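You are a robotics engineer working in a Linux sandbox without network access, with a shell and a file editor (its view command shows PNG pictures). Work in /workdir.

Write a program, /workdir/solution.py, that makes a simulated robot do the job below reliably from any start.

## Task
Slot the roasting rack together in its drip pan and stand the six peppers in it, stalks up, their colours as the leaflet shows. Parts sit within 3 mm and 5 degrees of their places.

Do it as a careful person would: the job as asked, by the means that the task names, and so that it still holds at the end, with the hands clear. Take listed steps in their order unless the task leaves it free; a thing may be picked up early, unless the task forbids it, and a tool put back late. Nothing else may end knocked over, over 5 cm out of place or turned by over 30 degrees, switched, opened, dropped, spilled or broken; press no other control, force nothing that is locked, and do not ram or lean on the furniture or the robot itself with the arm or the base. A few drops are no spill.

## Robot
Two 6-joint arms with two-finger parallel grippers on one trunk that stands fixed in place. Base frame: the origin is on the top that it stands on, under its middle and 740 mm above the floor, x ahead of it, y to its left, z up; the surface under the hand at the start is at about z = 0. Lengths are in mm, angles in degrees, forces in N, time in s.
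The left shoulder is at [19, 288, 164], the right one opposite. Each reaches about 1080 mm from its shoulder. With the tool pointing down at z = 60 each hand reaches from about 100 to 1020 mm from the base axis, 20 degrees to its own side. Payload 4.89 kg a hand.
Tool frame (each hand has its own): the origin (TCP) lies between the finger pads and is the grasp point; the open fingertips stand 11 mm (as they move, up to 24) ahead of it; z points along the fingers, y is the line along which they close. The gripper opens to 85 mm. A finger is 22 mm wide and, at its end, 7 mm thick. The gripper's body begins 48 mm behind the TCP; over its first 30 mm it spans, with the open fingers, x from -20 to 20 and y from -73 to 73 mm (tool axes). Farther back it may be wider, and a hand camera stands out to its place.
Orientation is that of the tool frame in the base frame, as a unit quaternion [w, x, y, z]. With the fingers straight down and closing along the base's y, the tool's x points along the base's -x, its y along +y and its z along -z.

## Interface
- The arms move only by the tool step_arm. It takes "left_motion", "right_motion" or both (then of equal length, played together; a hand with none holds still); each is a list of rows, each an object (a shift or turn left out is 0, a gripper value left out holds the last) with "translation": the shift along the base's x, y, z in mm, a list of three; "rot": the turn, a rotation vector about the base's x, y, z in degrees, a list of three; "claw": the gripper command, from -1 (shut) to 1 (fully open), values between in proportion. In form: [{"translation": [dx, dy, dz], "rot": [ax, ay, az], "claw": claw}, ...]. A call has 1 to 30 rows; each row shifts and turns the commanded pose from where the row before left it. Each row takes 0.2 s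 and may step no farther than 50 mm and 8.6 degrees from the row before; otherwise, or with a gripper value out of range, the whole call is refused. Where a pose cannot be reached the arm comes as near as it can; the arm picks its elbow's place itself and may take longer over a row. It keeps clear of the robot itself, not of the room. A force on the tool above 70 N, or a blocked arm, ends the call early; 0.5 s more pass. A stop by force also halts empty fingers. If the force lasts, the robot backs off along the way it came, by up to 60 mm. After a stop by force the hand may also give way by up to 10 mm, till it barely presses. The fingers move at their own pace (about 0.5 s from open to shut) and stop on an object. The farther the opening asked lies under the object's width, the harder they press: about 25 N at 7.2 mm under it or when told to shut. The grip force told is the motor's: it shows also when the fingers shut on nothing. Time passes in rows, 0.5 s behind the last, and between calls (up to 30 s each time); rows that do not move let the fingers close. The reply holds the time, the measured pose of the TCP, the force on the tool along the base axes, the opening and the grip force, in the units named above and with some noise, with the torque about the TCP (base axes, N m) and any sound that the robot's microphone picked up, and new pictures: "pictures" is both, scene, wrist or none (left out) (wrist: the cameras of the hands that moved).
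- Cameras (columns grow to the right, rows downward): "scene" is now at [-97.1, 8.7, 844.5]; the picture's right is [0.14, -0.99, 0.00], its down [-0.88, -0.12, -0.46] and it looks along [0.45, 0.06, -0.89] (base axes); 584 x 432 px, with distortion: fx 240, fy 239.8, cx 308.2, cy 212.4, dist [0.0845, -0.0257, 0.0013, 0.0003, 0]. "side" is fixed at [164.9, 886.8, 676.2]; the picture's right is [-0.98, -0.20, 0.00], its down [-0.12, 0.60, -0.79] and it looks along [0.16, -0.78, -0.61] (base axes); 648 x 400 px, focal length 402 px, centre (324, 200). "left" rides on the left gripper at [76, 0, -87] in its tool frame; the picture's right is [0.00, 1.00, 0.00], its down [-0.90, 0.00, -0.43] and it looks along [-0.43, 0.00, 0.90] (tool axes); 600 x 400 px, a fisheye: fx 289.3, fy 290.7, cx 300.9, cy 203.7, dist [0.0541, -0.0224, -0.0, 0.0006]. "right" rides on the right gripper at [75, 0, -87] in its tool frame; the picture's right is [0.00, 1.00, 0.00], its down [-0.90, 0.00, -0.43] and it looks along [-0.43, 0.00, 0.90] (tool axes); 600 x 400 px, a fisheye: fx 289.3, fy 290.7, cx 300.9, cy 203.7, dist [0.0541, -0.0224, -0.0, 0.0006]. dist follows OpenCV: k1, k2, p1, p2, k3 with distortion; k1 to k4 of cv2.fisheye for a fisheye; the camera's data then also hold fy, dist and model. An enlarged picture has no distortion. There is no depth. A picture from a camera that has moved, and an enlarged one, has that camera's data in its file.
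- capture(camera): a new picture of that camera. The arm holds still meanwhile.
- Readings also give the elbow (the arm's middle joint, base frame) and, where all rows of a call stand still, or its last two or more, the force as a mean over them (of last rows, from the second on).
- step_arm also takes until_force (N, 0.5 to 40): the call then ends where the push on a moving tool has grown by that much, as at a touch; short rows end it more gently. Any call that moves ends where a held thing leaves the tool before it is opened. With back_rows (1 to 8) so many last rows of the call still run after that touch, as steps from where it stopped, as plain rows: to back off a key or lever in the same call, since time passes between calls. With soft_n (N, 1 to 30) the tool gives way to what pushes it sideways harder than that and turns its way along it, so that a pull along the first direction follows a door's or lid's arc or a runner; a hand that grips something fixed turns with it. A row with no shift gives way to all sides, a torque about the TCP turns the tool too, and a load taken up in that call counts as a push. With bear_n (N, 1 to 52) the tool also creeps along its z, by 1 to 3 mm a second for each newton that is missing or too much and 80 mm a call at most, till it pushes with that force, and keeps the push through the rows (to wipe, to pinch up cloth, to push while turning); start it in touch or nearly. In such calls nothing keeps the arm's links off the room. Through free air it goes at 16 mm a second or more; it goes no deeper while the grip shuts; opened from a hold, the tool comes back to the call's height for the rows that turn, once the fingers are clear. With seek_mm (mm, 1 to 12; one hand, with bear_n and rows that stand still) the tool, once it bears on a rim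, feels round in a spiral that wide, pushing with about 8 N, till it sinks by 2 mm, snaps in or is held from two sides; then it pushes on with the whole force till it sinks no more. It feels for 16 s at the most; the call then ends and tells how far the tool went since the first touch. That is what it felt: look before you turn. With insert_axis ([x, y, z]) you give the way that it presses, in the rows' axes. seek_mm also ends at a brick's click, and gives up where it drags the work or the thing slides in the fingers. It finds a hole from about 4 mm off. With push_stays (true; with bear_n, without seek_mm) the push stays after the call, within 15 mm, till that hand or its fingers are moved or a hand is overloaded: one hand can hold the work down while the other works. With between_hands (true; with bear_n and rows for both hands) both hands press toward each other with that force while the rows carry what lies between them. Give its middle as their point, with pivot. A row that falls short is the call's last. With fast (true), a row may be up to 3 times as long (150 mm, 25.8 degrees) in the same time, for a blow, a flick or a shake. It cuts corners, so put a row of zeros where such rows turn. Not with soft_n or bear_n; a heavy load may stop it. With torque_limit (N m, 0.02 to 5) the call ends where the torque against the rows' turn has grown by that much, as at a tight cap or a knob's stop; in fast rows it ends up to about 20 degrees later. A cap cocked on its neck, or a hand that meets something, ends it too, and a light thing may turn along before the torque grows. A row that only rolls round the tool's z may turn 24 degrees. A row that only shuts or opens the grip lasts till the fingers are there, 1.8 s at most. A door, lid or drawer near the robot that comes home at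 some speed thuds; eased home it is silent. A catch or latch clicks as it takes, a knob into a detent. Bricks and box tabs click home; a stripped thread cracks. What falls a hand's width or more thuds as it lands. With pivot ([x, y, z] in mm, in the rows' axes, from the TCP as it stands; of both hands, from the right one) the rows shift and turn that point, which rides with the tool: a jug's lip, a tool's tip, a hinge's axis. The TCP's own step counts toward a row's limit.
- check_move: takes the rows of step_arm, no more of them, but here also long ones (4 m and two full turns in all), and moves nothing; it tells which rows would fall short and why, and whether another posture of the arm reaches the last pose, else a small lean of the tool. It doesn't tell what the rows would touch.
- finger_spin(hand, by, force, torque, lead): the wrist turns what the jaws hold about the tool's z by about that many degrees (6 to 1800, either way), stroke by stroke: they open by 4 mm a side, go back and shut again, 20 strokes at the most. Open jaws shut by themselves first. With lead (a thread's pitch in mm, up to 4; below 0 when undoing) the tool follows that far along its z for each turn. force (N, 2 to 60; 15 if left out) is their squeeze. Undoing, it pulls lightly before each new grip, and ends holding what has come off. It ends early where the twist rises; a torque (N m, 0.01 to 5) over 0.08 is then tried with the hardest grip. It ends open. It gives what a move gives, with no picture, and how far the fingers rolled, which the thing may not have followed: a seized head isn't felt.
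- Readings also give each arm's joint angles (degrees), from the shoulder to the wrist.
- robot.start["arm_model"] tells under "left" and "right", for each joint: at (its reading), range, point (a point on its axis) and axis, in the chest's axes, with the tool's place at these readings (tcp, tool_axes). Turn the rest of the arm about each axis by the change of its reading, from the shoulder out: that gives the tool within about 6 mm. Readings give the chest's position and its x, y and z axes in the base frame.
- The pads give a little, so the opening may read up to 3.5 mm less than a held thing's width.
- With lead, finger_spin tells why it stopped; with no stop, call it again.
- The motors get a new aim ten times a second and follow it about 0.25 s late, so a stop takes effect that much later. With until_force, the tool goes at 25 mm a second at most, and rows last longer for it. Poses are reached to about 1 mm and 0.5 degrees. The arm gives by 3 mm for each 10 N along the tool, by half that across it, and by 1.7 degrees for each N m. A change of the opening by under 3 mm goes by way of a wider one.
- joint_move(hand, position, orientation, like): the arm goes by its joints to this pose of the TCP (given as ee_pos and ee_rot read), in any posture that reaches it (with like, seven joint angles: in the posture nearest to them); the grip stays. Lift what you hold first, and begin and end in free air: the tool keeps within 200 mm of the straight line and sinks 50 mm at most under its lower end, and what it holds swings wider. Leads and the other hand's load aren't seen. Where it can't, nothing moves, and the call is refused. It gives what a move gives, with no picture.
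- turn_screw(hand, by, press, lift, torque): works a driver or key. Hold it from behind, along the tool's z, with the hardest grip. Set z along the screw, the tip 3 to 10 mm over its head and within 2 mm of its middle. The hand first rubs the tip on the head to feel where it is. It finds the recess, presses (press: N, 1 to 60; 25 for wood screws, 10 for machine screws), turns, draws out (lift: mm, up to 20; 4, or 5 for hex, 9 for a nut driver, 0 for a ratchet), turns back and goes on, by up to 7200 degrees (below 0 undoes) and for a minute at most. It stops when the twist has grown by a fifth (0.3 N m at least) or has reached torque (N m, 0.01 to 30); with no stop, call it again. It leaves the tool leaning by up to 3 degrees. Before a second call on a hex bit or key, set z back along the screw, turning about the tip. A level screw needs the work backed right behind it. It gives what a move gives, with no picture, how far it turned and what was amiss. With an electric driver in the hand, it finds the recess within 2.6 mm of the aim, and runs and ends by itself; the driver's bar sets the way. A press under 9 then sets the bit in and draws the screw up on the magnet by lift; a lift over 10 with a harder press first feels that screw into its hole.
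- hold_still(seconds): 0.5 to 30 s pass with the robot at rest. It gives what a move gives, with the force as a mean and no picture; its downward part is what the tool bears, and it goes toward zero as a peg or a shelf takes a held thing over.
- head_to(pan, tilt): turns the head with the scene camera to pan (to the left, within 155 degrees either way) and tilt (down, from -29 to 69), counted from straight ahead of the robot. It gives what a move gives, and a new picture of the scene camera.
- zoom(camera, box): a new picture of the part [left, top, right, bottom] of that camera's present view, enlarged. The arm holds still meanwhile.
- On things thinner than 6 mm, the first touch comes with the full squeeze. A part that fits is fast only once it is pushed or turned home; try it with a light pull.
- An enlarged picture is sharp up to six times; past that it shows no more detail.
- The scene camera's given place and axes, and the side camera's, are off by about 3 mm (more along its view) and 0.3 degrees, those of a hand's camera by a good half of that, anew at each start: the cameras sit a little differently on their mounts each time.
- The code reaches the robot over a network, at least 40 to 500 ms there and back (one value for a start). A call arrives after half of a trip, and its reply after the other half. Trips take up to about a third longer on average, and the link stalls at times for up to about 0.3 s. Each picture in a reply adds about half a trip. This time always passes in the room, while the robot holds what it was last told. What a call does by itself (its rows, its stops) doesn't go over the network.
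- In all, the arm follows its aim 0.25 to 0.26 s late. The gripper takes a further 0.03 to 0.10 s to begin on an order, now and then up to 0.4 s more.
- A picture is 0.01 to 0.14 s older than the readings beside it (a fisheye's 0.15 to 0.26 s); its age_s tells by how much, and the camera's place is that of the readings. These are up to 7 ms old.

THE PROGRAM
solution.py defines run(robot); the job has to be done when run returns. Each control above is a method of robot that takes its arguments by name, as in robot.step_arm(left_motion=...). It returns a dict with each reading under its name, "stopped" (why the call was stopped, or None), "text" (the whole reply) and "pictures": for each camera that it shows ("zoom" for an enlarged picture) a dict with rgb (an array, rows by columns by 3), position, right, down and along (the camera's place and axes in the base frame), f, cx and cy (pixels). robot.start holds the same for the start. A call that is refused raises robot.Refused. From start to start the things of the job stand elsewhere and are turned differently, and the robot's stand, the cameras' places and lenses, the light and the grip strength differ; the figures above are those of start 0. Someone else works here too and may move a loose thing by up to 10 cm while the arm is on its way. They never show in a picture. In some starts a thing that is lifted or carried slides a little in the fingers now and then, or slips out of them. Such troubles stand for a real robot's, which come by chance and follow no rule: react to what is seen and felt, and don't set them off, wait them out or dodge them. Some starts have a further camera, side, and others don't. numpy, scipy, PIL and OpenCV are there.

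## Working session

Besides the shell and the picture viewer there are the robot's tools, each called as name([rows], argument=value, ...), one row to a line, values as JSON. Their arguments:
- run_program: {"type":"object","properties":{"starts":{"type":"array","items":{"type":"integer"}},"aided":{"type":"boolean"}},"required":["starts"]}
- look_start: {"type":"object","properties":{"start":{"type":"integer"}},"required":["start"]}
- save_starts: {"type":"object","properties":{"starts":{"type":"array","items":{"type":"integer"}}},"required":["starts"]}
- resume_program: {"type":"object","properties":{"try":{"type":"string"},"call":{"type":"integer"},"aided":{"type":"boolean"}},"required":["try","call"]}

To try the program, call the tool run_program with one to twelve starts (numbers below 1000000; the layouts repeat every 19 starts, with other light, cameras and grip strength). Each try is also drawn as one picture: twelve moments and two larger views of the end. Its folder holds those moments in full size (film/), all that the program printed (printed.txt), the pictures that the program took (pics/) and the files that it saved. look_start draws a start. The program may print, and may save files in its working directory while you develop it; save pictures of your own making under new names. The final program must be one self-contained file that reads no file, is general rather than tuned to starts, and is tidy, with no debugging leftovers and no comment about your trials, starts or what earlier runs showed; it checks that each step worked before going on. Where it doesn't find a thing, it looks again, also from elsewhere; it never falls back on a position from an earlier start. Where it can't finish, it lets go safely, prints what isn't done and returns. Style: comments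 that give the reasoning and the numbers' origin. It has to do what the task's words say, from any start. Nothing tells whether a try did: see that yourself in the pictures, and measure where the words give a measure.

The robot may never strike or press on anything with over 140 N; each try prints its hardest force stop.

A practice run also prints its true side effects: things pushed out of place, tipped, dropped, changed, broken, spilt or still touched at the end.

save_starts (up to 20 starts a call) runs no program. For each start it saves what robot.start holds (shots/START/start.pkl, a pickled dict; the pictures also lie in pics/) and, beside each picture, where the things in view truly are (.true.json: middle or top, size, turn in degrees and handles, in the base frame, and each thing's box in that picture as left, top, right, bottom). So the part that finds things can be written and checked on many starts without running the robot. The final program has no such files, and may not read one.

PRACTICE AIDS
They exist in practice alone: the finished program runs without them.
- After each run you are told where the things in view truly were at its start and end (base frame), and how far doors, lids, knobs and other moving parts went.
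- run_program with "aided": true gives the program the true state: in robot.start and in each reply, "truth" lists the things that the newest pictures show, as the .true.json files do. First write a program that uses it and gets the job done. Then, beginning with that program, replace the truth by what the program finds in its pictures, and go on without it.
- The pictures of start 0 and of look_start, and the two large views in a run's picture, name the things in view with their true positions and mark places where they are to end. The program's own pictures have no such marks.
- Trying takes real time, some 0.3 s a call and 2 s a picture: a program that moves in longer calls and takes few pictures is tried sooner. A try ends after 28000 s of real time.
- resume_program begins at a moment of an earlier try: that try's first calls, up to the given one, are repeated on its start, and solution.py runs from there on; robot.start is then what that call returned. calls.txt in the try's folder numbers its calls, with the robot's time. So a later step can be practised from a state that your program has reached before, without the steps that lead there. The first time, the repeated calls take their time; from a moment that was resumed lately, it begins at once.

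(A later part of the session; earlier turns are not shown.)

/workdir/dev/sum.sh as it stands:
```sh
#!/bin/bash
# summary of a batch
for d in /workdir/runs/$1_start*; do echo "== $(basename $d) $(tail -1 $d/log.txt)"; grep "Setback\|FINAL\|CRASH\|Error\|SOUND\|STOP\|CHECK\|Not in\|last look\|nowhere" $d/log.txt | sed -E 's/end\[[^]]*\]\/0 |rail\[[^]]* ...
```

run_program(starts=[104,109,113,114,116,117,118,119,120,124,125,126], aided=true)

```text
start 104: the program ran to its end; ended at 1170 s after 604 calls; force stops 0; side effects: none; picture: runs/020_start104/film.png
truly, at the start (base frame, mm): drip pan middle [254.0, 182.0, 13.0], turned 164.0 degrees; rack end middle [340.0, -10.0, 51.0], turned 0.0 degrees; rack rail middle [240.0, 455.0, 26.0], turned -90.0 degrees; rack end middle [340.0, -57.0, 51.0], turned 0.0 degrees; rack rail middle [288.0, 455.0, 26.0], turned -90.0 degrees; holed plate middle [396.0, 462.0, 24.0], turned 78.0 degrees; red pepper middle [398.0, -173.0, 24.0], turned -4.0 degrees; yellow pepper middle [282.0, -120.0, 24.0], turned 4.0 degrees; green pepper middle [282.0, -226.0, 24.0], turned 3.0 degrees; green pepper middle [398.0, -120.0, 24.0], turned -175.0 degrees; yellow pepper middle [398.0, -226.0, 24.0], turned 178.0 degrees; red pepper middle [282.0, -173.0, 24.0], turned 174.0 degrees; roasting rack leaflet middle [609.0, 190.0, 133.0], turned -92.0 degrees; pepper board middle [340.0, -125.0, 12.0], turned -90.0 degrees; blue dish cloth middle [331.0, -372.0, 19.0]; rack board middle [340.0, 455.0, 11.0], turned -90.0 degrees
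truly, at the end (base frame, mm): drip pan middle [254.0, 182.0, 13.0], turned 164.0 degrees; rack end middle [163.0, 208.0, 46.0], turned 74.0 degrees; rack rail middle [269.0, 234.0, 49.0], turned 164.0 degrees; rack end middle [345.0, 155.0, 46.0], turned 74.0 degrees; rack rail middle [238.0, 130.0, 49.0], turned 164.0 degrees; holed plate middle [254.0, 181.0, 79.0], turned 164.0 degrees; red pepper middle [317.0, 197.0, 67.0], turned 155.0 degrees; yellow pepper middle [246.0, 151.0, 67.0], turned 91.0 degrees; green pepper middle [299.0, 135.0, 67.0], turned 91.0 degrees; green pepper middle [210.0, 228.0, 67.0], turned 82.0 degrees; yellow pepper middle [263.0, 212.0, 67.0], turned -133.0 degrees; red pepper middle [192.0, 166.0, 67.0], turned 88.0 degrees

start 109: the program ran to its end; ended at 1176 s after 622 calls; force stops 0; side effects: none; picture: runs/020_start109/film.png
truly, at the start (base frame, mm): drip pan middle [272.0, 178.0, 13.0], turned -23.0 degrees; rack end middle [284.0, -8.0, 51.0], turned 1.0 degrees; rack rail middle [192.0, 464.0, 26.0], turned -93.0 degrees; rack end middle [285.0, -55.0, 51.0], turned 1.0 degrees; rack rail middle [240.0, 461.0, 26.0], turned -93.0 degrees; holed plate middle [342.0, 456.0, 24.0], turned -93.0 degrees; red pepper middle [346.0, -170.0, 24.0], turned -3.0 degrees; yellow pepper middle [229.0, -119.0, 24.0], turned 5.0 degrees; green pepper middle [231.0, -225.0, 24.0], turned 4.0 degrees; green pepper middle [345.0, -117.0, 24.0], turned -174.0 degrees; yellow pepper middle [347.0, -223.0, 24.0], turned 179.0 degrees; red pepper middle [230.0, -172.0, 24.0], turned 175.0 degrees; roasting rack leaflet middle [548.0, 145.0, 133.0], turned -93.0 degrees; blue dish cloth middle [281.0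, -372.0, 19.0]; pepper board middle [287.0, -123.0, 12.0], turned -89.0 degrees
truly, at the end (base frame, mm): drip pan middle [272.0, 178.0, 13.0], turned -23.0 degrees; rack end middle [184.0, 215.0, 46.0], turned 67.0 degrees; rack rail middle [250.0, 129.0, 49.0], turned -23.0 degrees; rack end middle [359.0, 141.0, 46.0], turned 67.0 degrees; rack rail middle [293.0, 228.0, 49.0], turned -23.0 degrees; holed plate middle [271.0, 179.0, 79.0], turned -23.0 degrees; red pepper middle [335.0, 186.0, 67.0], turned 118.0 degrees; yellow pepper middle [283.0, 208.0, 67.0], turned -140.0 degrees; green pepper middle [310.0, 127.0, 67.0], turned 101.0 degrees; green pepper middle [232.0, 230.0, 67.0], turned 160.0 degrees; yellow pepper middle [258.0, 149.0, 67.0], turned 102.0 degrees; red pepper middle [207.0, 171.0, 67.0], turned 83.0 degrees

start 113: the program ran to its end; ended at 1434 s after 655 calls; force stops 0; side effects: none; picture: runs/020_start113/film.png
truly, at the start (base frame, mm): drip pan middle [237.0, 188.0, 13.0], turned -180.0 degrees; rack end middle [290.0, -10.0, 51.0], turned 0.0 degrees; rack rail middle [186.0, 459.0, 26.0], turned -87.0 degrees; rack end middle [290.0, -57.0, 51.0], turned 0.0 degrees; rack rail middle [234.0, 461.0, 26.0], turned -87.0 degrees; holed plate middle [391.0, 507.0, 24.0], turned 174.0 degrees; red pepper middle [348.0, -173.0, 24.0], turned -4.0 degrees; yellow pepper middle [232.0, -120.0, 24.0], turned 4.0 degrees; green pepper middle [232.0, -226.0, 24.0], turned 3.0 degrees; green pepper middle [348.0, -120.0, 24.0], turned -175.0 degrees; yellow pepper middle [348.0, -226.0, 24.0], turned 178.0 degrees; red pepper middle [232.0, -173.0, 24.0], turned 174.0 degrees; roasting rack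 leaflet middle [540.0, 172.0, 133.0], turned -87.0 degrees; pepper board middle [290.0, -125.0, 12.0], turned -90.0 degrees; blue dish cloth middle [281.0, -372.0, 19.0]
truly, at the end (base frame, mm): drip pan middle [238.0, 186.0, 13.0], turned -180.0 degrees; rack end middle [143.0, 185.0, 46.0], turned 90.0 degrees; rack rail middle [238.0, 131.0, 49.0], turned 0.0 degrees; rack end middle [333.0, 185.0, 46.0], turned 90.0 degrees; rack rail middle [238.0, 239.0, 49.0], turned 180.0 degrees; holed plate middle [238.0, 184.0, 79.0], turned 0.0 degrees; red pepper middle [294.0, 216.0, 67.0], turned 143.0 degrees; yellow pepper middle [238.0, 216.0, 67.0], turned 175.0 degrees; green pepper middle [294.0, 153.0, 67.0], turned 101.0 degrees; green pepper middle [182.0, 216.0, 67.0], turned 67.0 degrees; yellow pepper middle [238.0, 152.0, 67.0], turned 121.0 degrees; red pepper middle [182.0, 152.0, 67.0], turned 102.0 degrees

start 114: the program ran to its end; ended at 963 s after 532 calls; force stops 0; side effects: none; picture: runs/020_start114/film.png
truly, at the start (base frame, mm): drip pan middle [341.0, 107.0, 13.0], turned -89.0 degrees; rack end middle [340.0, -60.0, 51.0], turned 0.0 degrees; rack rail middle [228.0, 405.0, 26.0], turned -94.0 degrees; rack end middle [340.0, -107.0, 51.0], turned 0.0 degrees; rack rail middle [276.0, 401.0, 26.0], turned -94.0 degrees; holed plate middle [378.0, 395.0, 24.0], turned -94.0 degrees; red pepper middle [398.0, -223.0, 24.0], turned -4.0 degrees; yellow pepper middle [282.0, -170.0, 24.0], turned 4.0 degrees; green pepper middle [282.0, -276.0, 24.0], turned 3.0 degrees; green pepper middle [398.0, -170.0, 24.0], turned -175.0 degrees; yellow pepper middle [398.0, -276.0, 24.0], turned 178.0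 degrees; red pepper middle [282.0, -223.0, 24.0], turned 174.0 degrees; roasting rack leaflet middle [611.0, 138.0, 133.0], turned -90.0 degrees; pepper board middle [340.0, -175.0, 12.0], turned -90.0 degrees; blue dish cloth middle [331.0, -422.0, 19.0]
truly, at the end (base frame, mm): drip pan middle [341.0, 107.0, 13.0], turned -89.0 degrees; rack end middle [341.0, 12.0, 46.0], turned 1.0 degrees; rack rail middle [394.0, 108.0, 49.0], turned -89.0 degrees; rack end middle [339.0, 202.0, 46.0], turned 1.0 degrees; rack rail middle [286.0, 107.0, 49.0], turned -89.0 degrees; holed plate middle [340.0, 106.0, 79.0], turned -89.0 degrees; red pepper middle [307.0, 162.0, 67.0], turned -96.0 degrees; yellow pepper middle [308.0, 106.0, 67.0], turned 38.0 degrees; green pepper middle [309.0, 50.0, 67.0], turned 99.0 degrees; green pepper middle [371.0, 163.0, 67.0], turned -145.0 degrees; yellow pepper middle [372.0, 107.0, 67.0], turned 127.0 degrees; red pepper middle [373.0, 51.0, 67.0], turned 119.0 degrees

start 116: the program ran to its end; ended at 1315 s after 584 calls; force stops 0; side effects: none; picture: runs/020_start116/film.png
truly, at the start (base frame, mm): drip pan middle [295.0, 162.0, 13.0], turned -96.0 degrees; rack end middle [290.0, -10.0, 51.0], turned 0.0 degrees; rack rail middle [188.0, 464.0, 26.0], turned -94.0 degrees; rack end middle [290.0, -57.0, 51.0], turned 0.0 degrees; rack rail middle [236.0, 461.0, 26.0], turned -94.0 degrees; holed plate middle [337.0, 455.0, 24.0], turned -94.0 degrees; red pepper middle [348.0, -173.0, 24.0], turned -4.0 degrees; yellow pepper middle [232.0, -120.0, 24.0], turned 4.0 degrees; green pepper middle [232.0, -226.0, 24.0], turned 3.0 degrees; green pepper middle [348.0, -120.0, 24.0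], turned -175.0 degrees; yellow pepper middle [348.0, -226.0, 24.0], turned 178.0 degrees; red pepper middle [232.0, -173.0, 24.0], turned 174.0 degrees; roasting rack leaflet middle [548.0, 223.0, 133.0], turned -90.0 degrees; blue dish cloth middle [281.0, -372.0, 19.0]; pepper board middle [290.0, -125.0, 12.0], turned -90.0 degrees
truly, at the end (base frame, mm): drip pan middle [295.0, 162.0, 13.0], turned -96.0 degrees; rack end middle [285.0, 68.0, 46.0], turned -6.0 degrees; rack rail middle [241.0, 168.0, 49.0], turned 84.0 degrees; rack end middle [305.0, 257.0, 46.0], turned -6.0 degrees; rack rail middle [349.0, 156.0, 49.0], turned -96.0 degrees; holed plate middle [295.0, 162.0, 79.0], turned -96.0 degrees; red pepper middle [321.0, 103.0, 67.0], turned 21.0 degrees; yellow pepper middle [327.0, 159.0, 67.0], turned 139.0 degrees; green pepper middle [257.0, 110.0, 67.0], turned 98.0 degrees; green pepper middle [333.0, 215.0, 67.0], turned -60.0 degrees; yellow pepper middle [263.0, 166.0, 67.0], turned 39.0 degrees; red pepper middle [269.0, 221.0, 67.0], turned -165.0 degrees

start 117: the program ran to its end; ended at 1120 s after 560 calls; force stops 0; side effects: none; picture: runs/020_start117/film.png
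truly, at the start (base frame, mm): drip pan middle [321.0, 165.0, 13.0], turned -83.0 degrees; rack end middle [340.0, -10.0, 51.0], turned 0.0 degrees; rack rail middle [244.0, 468.0, 26.0], turned -92.0 degrees; rack end middle [340.0, -57.0, 51.0], turned 0.0 degrees; rack rail middle [292.0, 466.0, 26.0], turned -92.0 degrees; holed plate middle [484.0, 477.0, 23.0], turned 0.0 degrees; red pepper middle [398.0, -173.0, 24.0], turned -4.0 degrees; yellow pepper middle [282.0, -120.0, 24.0], turned 4.0 degrees; green pepper middle [282.0, -226.0, 24.0], turned 3.0 degrees; green pepper middle [398.0, -120.0, 24.0], turned -175.0 degrees; yellow pepper middle [398.0, -226.0, 24.0], turned 178.0 degrees; red pepper middle [282.0, -173.0, 24.0], turned 174.0 degrees; roasting rack leaflet middle [594.0, 172.0, 133.0], turned -90.0 degrees; rack board middle [344.0, 465.0, 11.0], turned -92.0 degrees; blue dish cloth middle [331.0, -372.0, 19.0]; pepper board middle [340.0, -125.0, 12.0], turned -90.0 degrees
truly, at the end (base frame, mm): drip pan middle [321.0, 165.0, 13.0], turned -83.0 degrees; rack end middle [309.0, 260.0, 46.0], turned 7.0 degrees; rack rail middle [267.0, 158.0, 49.0], turned -83.0 degrees; rack end middle [333.0, 71.0, 46.0], turned 7.0 degrees; rack rail middle [374.0, 172.0, 49.0], turned -83.0 degrees; holed plate middle [320.0, 166.0, 79.0], turned -83.0 degrees; red pepper middle [359.0, 115.0, 67.0], turned 20.0 degrees; yellow pepper middle [288.0, 162.0, 67.0], turned 41.0 degrees; green pepper middle [295.0, 107.0, 67.0], turned 98.0 degrees; green pepper middle [344.0, 226.0, 67.0], turned -160.0 degrees; yellow pepper middle [352.0, 170.0, 67.0], turned -137.0 degrees; red pepper middle [281.0, 218.0, 67.0], turned 99.0 degrees

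start 118: the program ran to its end; ended at 1372 s after 604 calls; force stops 0; side effects: none; picture: runs/020_start118/film.png
truly, at the start (base frame, mm): drip pan middle [313.0, 168.0, 13.0], turned 99.0 degrees; rack end middle [288.0, -13.0, 51.0], turned 1.0 degrees; rack rail middle [190.0, 455.0, 26.0], turned -90.0 degrees; rack end middle [289.0, -60.0, 51.0], turned 1.0 degrees; rack rail middle [238.0, 455.0, 26.0], turned -90.0 degrees; holed plate middle [340.0, 455.0, 24.0], turned -90.0 degrees; red pepper middle [349.0, -175.0, 24.0], turned -3.0 degrees; yellow pepper middle [232.0, -124.0, 24.0], turned 5.0 degrees; green pepper middle [234.0, -230.0, 24.0], turned 4.0 degrees; green pepper middle [348.0, -122.0, 24.0], turned -174.0 degrees; yellow pepper middle [350.0, -228.0, 24.0], turned 179.0 degrees; red pepper middle [233.0, -177.0, 24.0], turned 175.0 degrees; roasting rack leaflet middle [560.0, 152.0, 133.0], turned -90.0 degrees; pepper board middle [290.0, -128.0, 12.0], turned -89.0 degrees; blue dish cloth middle [281.0, -372.0, 19.0]; rack board middle [290.0, 455.0, 11.0], turned -90.0 degrees
truly, at the end (base frame, mm): drip pan middle [313.0, 168.0, 13.0], turned 99.0 degrees; rack end middle [328.0, 74.0, 46.0], turned 9.0 degrees; rack rail middle [259.0, 160.0, 49.0], turned -81.0 degrees; rack end middle [298.0, 262.0, 46.0], turned 9.0 degrees; rack rail middle [366.0, 177.0, 49.0], turned -81.0 degrees; holed plate middle [313.0, 168.0, 79.0], turned -81.0 degrees; red pepper middle [354.0, 117.0, 67.0], turned 22.0 degrees; yellow pepper middle [345.0, 173.0, 67.0], turned -129.0 degrees; green pepper middle [290.0, 107.0, 67.0], turned 99.0 degrees; green pepper middle [336.0, 228.0, 67.0], turned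 -60.0 degrees; yellow pepper middle [282.0, 163.0, 67.0], turned 35.0 degrees; red pepper middle [273.0, 218.0, 67.0], turned -159.0 degrees

start 119: the program ran to its end; ended at 1296 s after 585 calls; force stops 0; side effects: none; picture: runs/020_start119/film.png
truly, at the start (base frame, mm): drip pan middle [248.0, 156.0, 13.0], turned 93.0 degrees; rack end middle [290.0, -10.0, 51.0], turned 0.0 degrees; rack rail middle [196.0, 459.0, 26.0], turned -88.0 degrees; rack end middle [290.0, -57.0, 51.0], turned 0.0 degrees; rack rail middle [244.0, 461.0, 26.0], turned -88.0 degrees; holed plate middle [346.0, 464.0, 24.0], turned -88.0 degrees; red pepper middle [348.0, -173.0, 24.0], turned -4.0 degrees; yellow pepper middle [232.0, -120.0, 24.0], turned 4.0 degrees; green pepper middle [232.0, -226.0, 24.0], turned 3.0 degrees; green pepper middle [348.0, -120.0, 24.0], turned -175.0 degrees; yellow pepper middle [348.0, -226.0, 24.0], turned 178.0 degrees; red pepper middle [232.0, -173.0, 24.0], turned 174.0 degrees; roasting rack leaflet middle [542.0, 183.0, 133.0], turned -90.0 degrees; blue dish cloth middle [281.0, -372.0, 19.0]
truly, at the end (base frame, mm): drip pan middle [248.0, 156.0, 13.0], turned 93.0 degrees; rack end middle [243.0, 251.0, 46.0], turned -177.0 degrees; rack rail middle [194.0, 153.0, 49.0], turned -87.0 degrees; rack end middle [253.0, 61.0, 46.0], turned 3.0 degrees; rack rail middle [302.0, 159.0, 49.0], turned -87.0 degrees; holed plate middle [247.0, 156.0, 79.0], turned -87.0 degrees; red pepper middle [282.0, 102.0, 67.0], turned 21.0 degrees; yellow pepper middle [279.0, 158.0, 67.0], turned 163.0 degrees; green pepper middle [218.0, 99.0, 67.0], turned 100.0 degrees; green pepper middle [276.0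, 214.0, 67.0], turned 176.0 degrees; yellow pepper middle [215.0, 155.0, 67.0], turned 59.0 degrees; red pepper middle [212.0, 211.0, 67.0], turned -179.0 degrees

start 120: the program ran to its end; ended at 1132 s after 542 calls; force stops 0; side effects: none; picture: runs/020_start120/film.png
truly, at the start (base frame, mm): drip pan middle [208.0, 109.0, 13.0], turned -5.0 degrees; rack end middle [290.0, -60.0, 51.0], turned 0.0 degrees; rack rail middle [197.0, 409.0, 26.0], turned -86.0 degrees; rack end middle [290.0, -107.0, 51.0], turned 0.0 degrees; rack rail middle [245.0, 412.0, 26.0], turned -86.0 degrees; holed plate middle [347.0, 420.0, 24.0], turned -86.0 degrees; red pepper middle [348.0, -223.0, 24.0], turned -4.0 degrees; yellow pepper middle [232.0, -170.0, 24.0], turned 4.0 degrees; green pepper middle [232.0, -276.0, 24.0], turned 3.0 degrees; green pepper middle [348.0, -170.0, 24.0], turned -175.0 degrees; yellow pepper middle [348.0, -276.0, 24.0], turned 178.0 degrees; red pepper middle [232.0, -223.0, 24.0], turned 174.0 degrees; roasting rack leaflet middle [547.0, 135.0, 133.0], turned -91.0 degrees; blue dish cloth middle [281.0, -422.0, 19.0]; pepper board middle [290.0, -175.0, 12.0], turned -90.0 degrees
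truly, at the end (base frame, mm): drip pan middle [208.0, 109.0, 13.0], turned -5.0 degrees; rack end middle [303.0, 100.0, 46.0], turned 85.0 degrees; rack rail middle [203.0, 56.0, 49.0], turned -6.0 degrees; rack end middle [114.0, 118.0, 46.0], turned 85.0 degrees; rack rail middle [214.0, 163.0, 49.0], turned 175.0 degrees; holed plate middle [208.0, 109.0, 79.0], turned 174.0 degrees; red pepper middle [267.0, 135.0, 67.0], turned 138.0 degrees; yellow pepper middle [211.0, 141.0, 67.0], turned -140.0 degrees; green pepper middle [155.0, 146.0, 67.0], turned 58.0 degrees; green pepper middle [261.0, 71.0, 67.0], turned 80.0 degrees; yellow pepper middle [205.0, 77.0, 67.0], turned 120.0 degrees; red pepper middle [149.0, 82.0, 67.0], turned 52.0 degrees

start 124: the program ran to its end; ended at 1089 s after 574 calls; force stops 0; side effects: none; picture: runs/020_start124/film.png
truly, at the start (base frame, mm): drip pan middle [280.0, 155.0, 13.0], turned -17.0 degrees; rack end middle [292.0, -11.0, 51.0], turned 0.0 degrees; rack rail middle [194.0, 461.0, 26.0], turned -86.0 degrees; rack end middle [292.0, -58.0, 51.0], turned 0.0 degrees; rack rail middle [242.0, 464.0, 26.0], turned -86.0 degrees; holed plate middle [341.0, 500.0, 24.0], turned -75.0 degrees; red pepper middle [350.0, -174.0, 24.0], turned -4.0 degrees; yellow pepper middle [234.0, -121.0, 24.0], turned 4.0 degrees; green pepper middle [234.0, -227.0, 24.0], turned 3.0 degrees; green pepper middle [350.0, -121.0, 24.0], turned -175.0 degrees; yellow pepper middle [350.0, -227.0, 24.0], turned 178.0 degrees; red pepper middle [234.0, -174.0, 24.0], turned 174.0 degrees; roasting rack leaflet middle [559.0, 156.0, 133.0], turned -91.0 degrees; rack board middle [294.0, 467.0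, 11.0], turned -86.0 degrees; pepper board middle [292.0, -126.0, 12.0], turned -90.0 degrees; blue dish cloth middle [281.0, -372.0, 19.0]
truly, at the end (base frame, mm): drip pan middle [280.0, 155.0, 13.0], turned -17.0 degrees; rack end middle [189.0, 182.0, 46.0], turned 73.0 degrees; rack rail middle [264.0, 104.0, 49.0], turned 163.0 degrees; rack end middle [371.0, 128.0, 46.0], turned 73.0 degrees; rack rail middle [296.0, 207.0, 49.0], turned -17.0 degrees; holed plate middle [280.0, 155.0, 79.0], turned 163.0 degrees; red pepper middle [343.0, 170.0, 67.0], turned 137.0 degrees; yellow pepper middle [289.0, 186.0, 67.0], turned -138.0 degrees; green pepper middle [325.0, 109.0, 67.0], turned 101.0 degrees; green pepper middle [236.0, 202.0, 67.0], turned 78.0 degrees; yellow pepper middle [271.0, 125.0, 67.0], turned 98.0 degrees; red pepper middle [217.0, 141.0, 67.0], turned 42.0 degrees

start 125: the program ran to its end; ended at 1147 s after 565 calls; force stops 0; side effects: none; picture: runs/020_start125/film.png
truly, at the start (base frame, mm): drip pan middle [297.0, 114.0, 13.0], turned 104.0 degrees; rack end middle [291.0, -65.0, 51.0], turned -1.0 degrees; rack rail middle [186.0, 417.0, 26.0], turned -92.0 degrees; rack end middle [290.0, -112.0, 51.0], turned -1.0 degrees; rack rail middle [234.0, 415.0, 26.0], turned -92.0 degrees; holed plate middle [336.0, 410.0, 24.0], turned -92.0 degrees; red pepper middle [346.0, -229.0, 24.0], turned -5.0 degrees; yellow pepper middle [231.0, -174.0, 24.0], turned 3.0 degrees; green pepper middle [229.0, -280.0, 24.0], turned 2.0 degrees; green pepper middle [347.0, -176.0, 24.0], turned -176.0 degrees; yellow pepper middle [346.0, -282.0, 24.0], turned 177.0 degrees; red pepper middle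 [230.0, -227.0, 24.0], turned 173.0 degrees; roasting rack leaflet middle [532.0, 116.0, 133.0], turned -90.0 degrees; blue dish cloth middle [281.0, -422.0, 19.0]; pepper board middle [289.0, -180.0, 12.0], turned -91.0 degrees
truly, at the end (base frame, mm): drip pan middle [297.0, 114.0, 13.0], turned 104.0 degrees; rack end middle [319.0, 22.0, 46.0], turned 14.0 degrees; rack rail middle [244.0, 101.0, 49.0], turned 104.0 degrees; rack end middle [274.0, 206.0, 46.0], turned 14.0 degrees; rack rail middle [349.0, 127.0, 49.0], turned -76.0 degrees; holed plate middle [297.0, 114.0, 79.0], turned -76.0 degrees; red pepper middle [341.0, 67.0, 67.0], turned 30.0 degrees; yellow pepper middle [328.0, 122.0, 67.0], turned -120.0 degrees; green pepper middle [315.0, 176.0, 67.0], turned -139.0 degrees; green pepper middle [279.0, 52.0, 67.0], turned 113.0 degrees; yellow pepper middle [266.0, 107.0, 67.0], turned 40.0 degrees; red pepper middle [253.0, 161.0, 67.0], turned -158.0 degrees

start 126: the program ran to its end; ended at 2064 s after 831 calls; force stops 0; side effects: none; picture: runs/020_start126/film.png
truly, at the start (base frame, mm): drip pan middle [96.0, 186.0, 13.0], turned -160.0 degrees; rack end middle [290.0, -10.0, 51.0], turned 0.0 degrees; rack rail middle [190.0, 455.0, 26.0], turned -90.0 degrees; rack end middle [290.0, -57.0, 51.0], turned 0.0 degrees; rack rail middle [238.0, 455.0, 26.0], turned -90.0 degrees; holed plate middle [413.0, 465.0, 24.0], turned 177.0 degrees; red pepper middle [348.0, -173.0, 24.0], turned -4.0 degrees; yellow pepper middle [232.0, -120.0, 24.0], turned 4.0 degrees; green pepper middle [232.0, -226.0, 24.0], turned 3.0 degrees; green pepper middle [348.0, -120.0, 24.0], turned -175.0 degrees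; yellow pepper middle [348.0, -226.0, 24.0], turned 178.0 degrees; red pepper middle [232.0, -173.0, 24.0], turned 174.0 degrees; roasting rack leaflet middle [531.0, 154.0, 133.0], turned -90.0 degrees; blue dish cloth middle [281.0, -372.0, 19.0]; pepper board middle [290.0, -125.0, 12.0], turned -90.0 degrees
truly, at the end (base frame, mm): drip pan middle [96.0, 185.0, 13.0], turned -160.0 degrees; rack end middle [7.0, 152.0, 46.0], turned -70.0 degrees; rack rail middle [114.0, 133.0, 49.0], turned 19.0 degrees; rack end middle [186.0, 216.0, 46.0], turned 110.0 degrees; rack rail middle [78.0, 235.0, 49.0], turned 20.0 degrees; holed plate middle [97.0, 183.0, 79.0], turned 20.0 degrees; red pepper middle [139.0, 232.0, 67.0], turned 158.0 degrees; yellow pepper middle [86.0, 213.0, 67.0], turned 20.0 degrees; green pepper middle [232.0, -226.0, 24.0], turned 2.0 degrees; green pepper middle [33.0, 195.0, 67.0], turned 99.0 degrees; yellow pepper middle [107.0, 153.0, 67.0], turned 119.0 degrees; red pepper middle [232.0, -173.0, 24.0], turned 173.0 degrees; pepper board middle [290.0, -125.0, 12.0], turned -90.0 degrees; blue dish cloth middle [281.0, -372.0, 19.0]; roasting rack leaflet middle [531.0, 154.0, 133.0], turned -90.0 degrees
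```

```bash
cd /workdir; dev/sum.sh 020 230
```

```text
== 020_start104  1170 #604 cpu 276
 404 #216 Setback: the rail has slipped out of the right hand.
 543 #270 Setback: the pictures do not show how the rail lies in the hand.
 1170 #604 FINAL red [-56 -32 67]/0 yell[-1 32 67]/2 gree[-56 33 67]/1 gree[ 55 -32 67]/1 yell[ 0 -31 67]/1 red [55 32 67]/0
== 020_start109  1176 #622 cpu 285
 313 #178 Setback: the right hand was stopped: it fell short.
 324 #183 Setback: the rail has shifted too far for this grasp.
 469 #246 Setback: the rail has slid too far for this hand-over.
 540 #283 Setback: the rail has slid too far to be seated from here.
 1176 #622 FINAL red [55 32 67]/1 yell[-2 32 67]/1 gree[ 55 -32 67]/1 gree[-57 32 67]/1 yell[ -2 -32 67]/2 red [-57 -32 67]/0
== 020_start113  1434 #655 cpu 322
 330 #155 Setback: the rail has shifted too far for this grasp.
 372 #170 Setback: the right hand was stopped: it fell short.
 379 #174 Setback: the rail has slipped out of the right hand.
 725 #312 Setback: the rail has slid too far to be seated from here.
 1434 #655 FINAL red [-56 -30 67]/1 yell[ 0 -30 67]/3 gree[-56 33 67]/1 gree[ 56 -30 67]/1 yell[ 0 34 67]/1 red [56 34 67]/1
== 020_start114   963 #532 cpu 222
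 748 #412 Setback: the left hand finds no view of the red pepper.
 754 #416 Setback: the left hand finds no view of the red pepper.
 761 #420 Setback: the left hand finds no view of the red pepper.
 963 #532 FINAL red [-56 -33 67]/1 yell[ 0 -33 67]/1 gree[ 56 -33 67]/2 gree[-55 31 67]/1 yell[ 1 31 67]/0 red [57 31 67]/1
== 020_start116  1315 #584 cpu 277
 558 #241 Setback: the rail has slid too far to be seated from here.
 1315 #584 FINAL red [56 32 67]/1 yell[ 0 32 67]/1 gree[ 56 -32 67]/0 gree[-57 32 67]/1 yell[ -1 -32 67]/1 red [-56 -32 67]/0
== 020_start117  1119 #560 cpu 239
 1119 #560 FINAL red [54 32 67]/0 yell[ -1 -33 67]/0 gree[ 54 -33 67]/0 gree[-58 30 67]/0 yell[-1 31 67]/0 red [-57 -33 67]/1
== 020_start118  1371 #604 cpu 279
 606 #263 Setback: the rail has slid too far to be seated from here.
 1371 #604 FINAL red [-57 -33 67]/1 yell[ 0 -32 67]/1 gree[-57 32 67]/1 gree[ 56 -32 67]/1 yell[ 0 31 67]/0 red [56 32 67]/1
== 020_start119  1296 #585 cpu 251
 493 #221 Setback: the rail has slid too far for this hand-over.
 1296 #585 FINAL red [-56 -31 67]/0 yell[ 0 -31 67]/0 gree[-55 33 67]/1 gree[ 56 -31 67]/1 yell[ 1 33 67]/2 red [57 33 67]/1
== 020_start120  1132 #542 cpu 228
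 1132 #542 FINAL red [57 31 67]/1 yell[ 0 32 67]/1 gree[-56 32 67]/0 gree[ 56 -33 67]/1 yell[ 0 -32 67]/1 red [-56 -32 67]/0
== 020_start124  1089 #574 cpu 254
 402 #210 Setback: the rail has slid too far for this hand-over.
 1089 #574 FINAL red [56 33 67]/1 yell[ 0 32 67]/0 gree[ 56 -31 67]/2 gree[-56 32 67]/0 yell[ 0 -31 67]/1 red [-56 -32 67]/1
== 020_start125  1146 #565 cpu 261
 1146 #565 FINAL red [-56 -31 67]/0 yell[ 0 -32 67]/1 gree[ 56 -32 67]/1 gree[-56 32 67]/2 yell[ 1 32 67]/1 red [56 31 67]/1
== 020_start126  2064 #831 cpu 2737
 547 #252 Setback: the rail has slid too far for this hand-over.
 1012 #496 Setback: no red pepper lies within reach.
 1111 #528 Setback: no red pepper lies within reach.
 1186 #552 Setback: no red pepper lies within reach.
 1274 #578 Setback: no red pepper lies within reach.
 1350 #603 Setback: no red pepper lies within reach.
 1421 #627 Setback: no red pepper lies within reach.
 1504 #653 Setback: no red pepper lies within reach.
 1588 #679 Setback: no red pepper lies within reach.
 1673 #705 Setback: no red pepper lies within reach.
 1746 #730 Setback: no red pepper lies within reach.
 1818 #754 Setback: no red pepper lies within reach.
 1913 #781 Setback: no red pepper lies within reach.
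 1989 #806 Setback: no red pepper lies within reach.
 2064 #831 Setback: no red pepper lies within reach.
 2064 #831 CRASH Traceback (most recent call last):
 if D.calls>D.limit or D.setbacks>14: D.limit=1e9; D.setbacks=-1e9; raise KeyError('abort')
KeyError: 'abort'
```

```bash
cd /workdir; grep -n "take\|insert\|lay_down\|accept\|Setback\|DROP" runs/020_start126/log.txt | sed -n 28,62p | cut -c1-170; echo; grep -n "take\|insert\|lay_down\|accept\|Setback" runs/019_start107/log.txt | grep -i pepper | cut -c1-170; grep "FINAL" runs/019_start107/log.txt
```

```text
118:  806 #388  ==> accept yellow pepper True
119:  816 #390  take yellow pepper left cost 10 at [ 346.2 -225.5   23.7] tip [-5.8  0.0 62.4] dir [-9.7  0.0 -2.6]  cpu 231
120:  826 #396      fit198 take yellow pepper s0.60 n124 moved[ 1.8 -0.2 -0.0] err[ 0.0  0.4 -0.3] yaw-0.3 lean83.2/84
123:  837 #402    DROP 12.0 hole [  0.0 -32.0]
124:  837 #402  insert left yellow pepper
130:  873 #424  ==> accept yellow pepper True
131:  882 #426  take green pepper left cost 0 at [ 348.0 -120.0   23.4] tip [-4.2  0.0 59.8] dir [-7.1  0.0 -7.1]  cpu 243
132:  890 #431      fit205 take green pepper s0.51 n118 moved[ 2.2 -0.1 -0.3] err[ 2.2 -0.0 -0.8] yaw-0.4 lean83.2/84
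135:  901 #437    DROP 12.0 hole [-56.0  32.0]
136:  901 #437  insert left green pepper
142:  940 #460  ==> accept green pepper True
143:  954 #462  take red pepper left cost 10 at [ 348.3 -173.4   23.6] tip [-5.8  0.0 62.4] dir [-9.7  0.0 -2.6]  cpu 261
144:  962 #467      fit212 take red pepper s0.81 n124 moved[-0.8  1.1 -0.2] err[-0.4  0.7 -0.6] yaw0.8 lean83.3/84
147:  972 #473    DROP 7.0 hole [56.0 32.0]
148:  972 #473  insert left red pepper
153: 1012 #496  ==> accept red pepper True
154: 1012 #496 Setback: no red pepper lies within reach.
161: 1111 #528 Setback: no red pepper lies within reach.
168: 1186 #552 Setback: no red pepper lies within reach.
175: 1274 #578 Setback: no red pepper lies within reach.
182: 1350 #603 Setback: no red pepper lies within reach.
189: 1421 #627 Setback: no red pepper lies within reach.
196: 1504 #653 Setback: no red pepper lies within reach.
203: 1588 #679 Setback: no red pepper lies within reach.
210: 1673 #705 Setback: no red pepper lies within reach.
217: 1746 #730 Setback: no red pepper lies within reach.
224: 1818 #754 Setback: no red pepper lies within reach.
231: 1913 #781 Setback: no red pepper lies within reach.
238: 1989 #806 Setback: no red pepper lies within reach.
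245: 2064 #831 Setback: no red pepper lies within reach.
273:    for view in views if self.take_view(hand, target[None], view, self.leaflet_boxes())]
277:  File "solution.py", line 1637, in take_view

95:  816 #324  take yellow pepper left cost 0 at [ 232.6 -119.1   23.0] tip [-4.2  0.0 59.8] dir [-7.1  0.0 -7.1]  cpu 215
96:  827 #330      fit135 take yellow pepper s0.69 n100 moved[-1.8  0.2 -0.0] err[-1.2  0.0 -1.1] yaw-0.8 lean82.2/83
99:  841 #336  insert left yellow pepper
104:  886 #359  ==> accept yellow pepper True
105:  900 #361  take yellow pepper left cost 10 at [ 346.4 -225.0   22.5] tip [-5.2  0.0 61.0] dir [-8.7  0.0 -5.0]  cpu 228
106:  909 #366      fit142 take yellow pepper s0.68 n138 moved[ 2.2  0.0 -1.6] !!err[ 0.6  0.1 -3.1] yaw-0.3 lean84.2/83
109:  923 #372  insert left yellow pepper
115:  976 #395  ==> accept yellow pepper True
116:  994 #397  take green pepper right cost 0 at [ 348.4 -119.0   22.6] tip [-4.2  0.0 59.8] dir [-7.1  0.0 -7.1]  cpu 248
117: 1001 #402      fit149 take green pepper s0.61 n88 moved[2.9 0.2 0.0] !!err[ 3.2  0.2 -1.4] yaw-1.2 lean83.5/83
120: 1014 #408  insert right green pepper
125: 1060 #430  ==> accept green pepper True
126: 1096 #432  take red pepper right cost 0 at [ 348.5 -172.5   22.2] tip [-4.2  0.0 59.8] dir [-7.1  0.0 -7.1]  cpu 284
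127: 1110 #438      fit156 take red pepper s0.74 n96 moved[-3.0  1.6  0.5] !!err[-2.5  1.1 -1.3] yaw-0.3 lean82.5/83
130: 1124 #444  lay_down right red pepper
134: 1185 #462  take red pepper left cost 0 at [ 348.5 -172.5   22.2] tip [-4.2  0.0 59.8] dir [-7.1  0.0 -7.1]  cpu 307
135: 1192 #467      fit158 take red pepper s0.65 n110 moved[ 1.5 -0.7  0.2] !!err[ 2.0 -0.2 -1.6] yaw-1.2 lean83.3/83
138: 1206 #473  insert left red pepper
143: 1256 #496  ==> accept red pepper True
144: 1281 #499  take red pepper right cost 10 at [ 232.2 -171.9   22.8] tip [-5.8  0.0 62.4] dir [-9.7  0.0 -2.6]  cpu 328
145: 1287 #504      fit165 take red pepper s0.62 n152 moved[ 3.3 -0.3 -3.1] !!err[ 3.5 -0.2 -4.3] yaw-0.5 lean83.8/83
148: 1301 #510  lay_down right red pepper
152: 1358 #529  take red pepper left cost 0 at [ 232.2 -171.9   22.8] tip [-4.2  0.0 59.8] dir [-7.1  0.0 -7.1]  cpu 337
153: 1365 #534      fit167 take red pepper s0.70 n90 moved[-3.2 -0.2 -0.0] err[-1.9  0.9 -1.2] yaw13.4 lean82.6/84
156: 1379 #540  insert left red pepper
158: 1405 #550 Setback: the red pepper has slid too far to be seated from here.
159: 1412 #551  lay_down left red pepper
163: 1469 #572  take red pepper left cost 0 at [ 232.6 -119.1   23.0] tip [-4.2  0.0 59.8] dir [-7.1  0.0 -7.1]  cpu 354
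164: 1473 #577      fit172 take red pepper s0.69 n96 moved[-1.0 -2.6 -0.0] !!err[-2.4  0.2 -1.1] yaw12.2 lean82.4/84
167: 1487 #583  insert left red pepper
176: 1559 #615  ==> accept red pepper True
177: 1572 #617  take green pepper left cost 0 at [ 232.6 -225.7   21.9] tip [-4.2  0.0 59.8] dir [-7.1  0.0 -7.1]  cpu 371
178: 1581 #622      fit187 take green pepper s0.58 n98 moved[-3.2 -1.4  0.5] err[-1.6 -0.1 -1.6] yaw-0.8 lean83.0/83
181: 1595 #628  insert left green pepper
186: 1641 #651  ==> accept green pepper True
 1689 #668 FINAL end[95  1 46]/0 rail[  0 -53  49]/0 end[-95   2  46]/0 rail[ 1 55 49]/0 hole[ 1  2 79]/0 red [57 34 67]/1 yell[ 1 34 67]/2 gree[ 57 -31  67]/1 gree[-55  34  67]/2 yell[  1 -30  67]/2 red [-56 -30  67]/0
```

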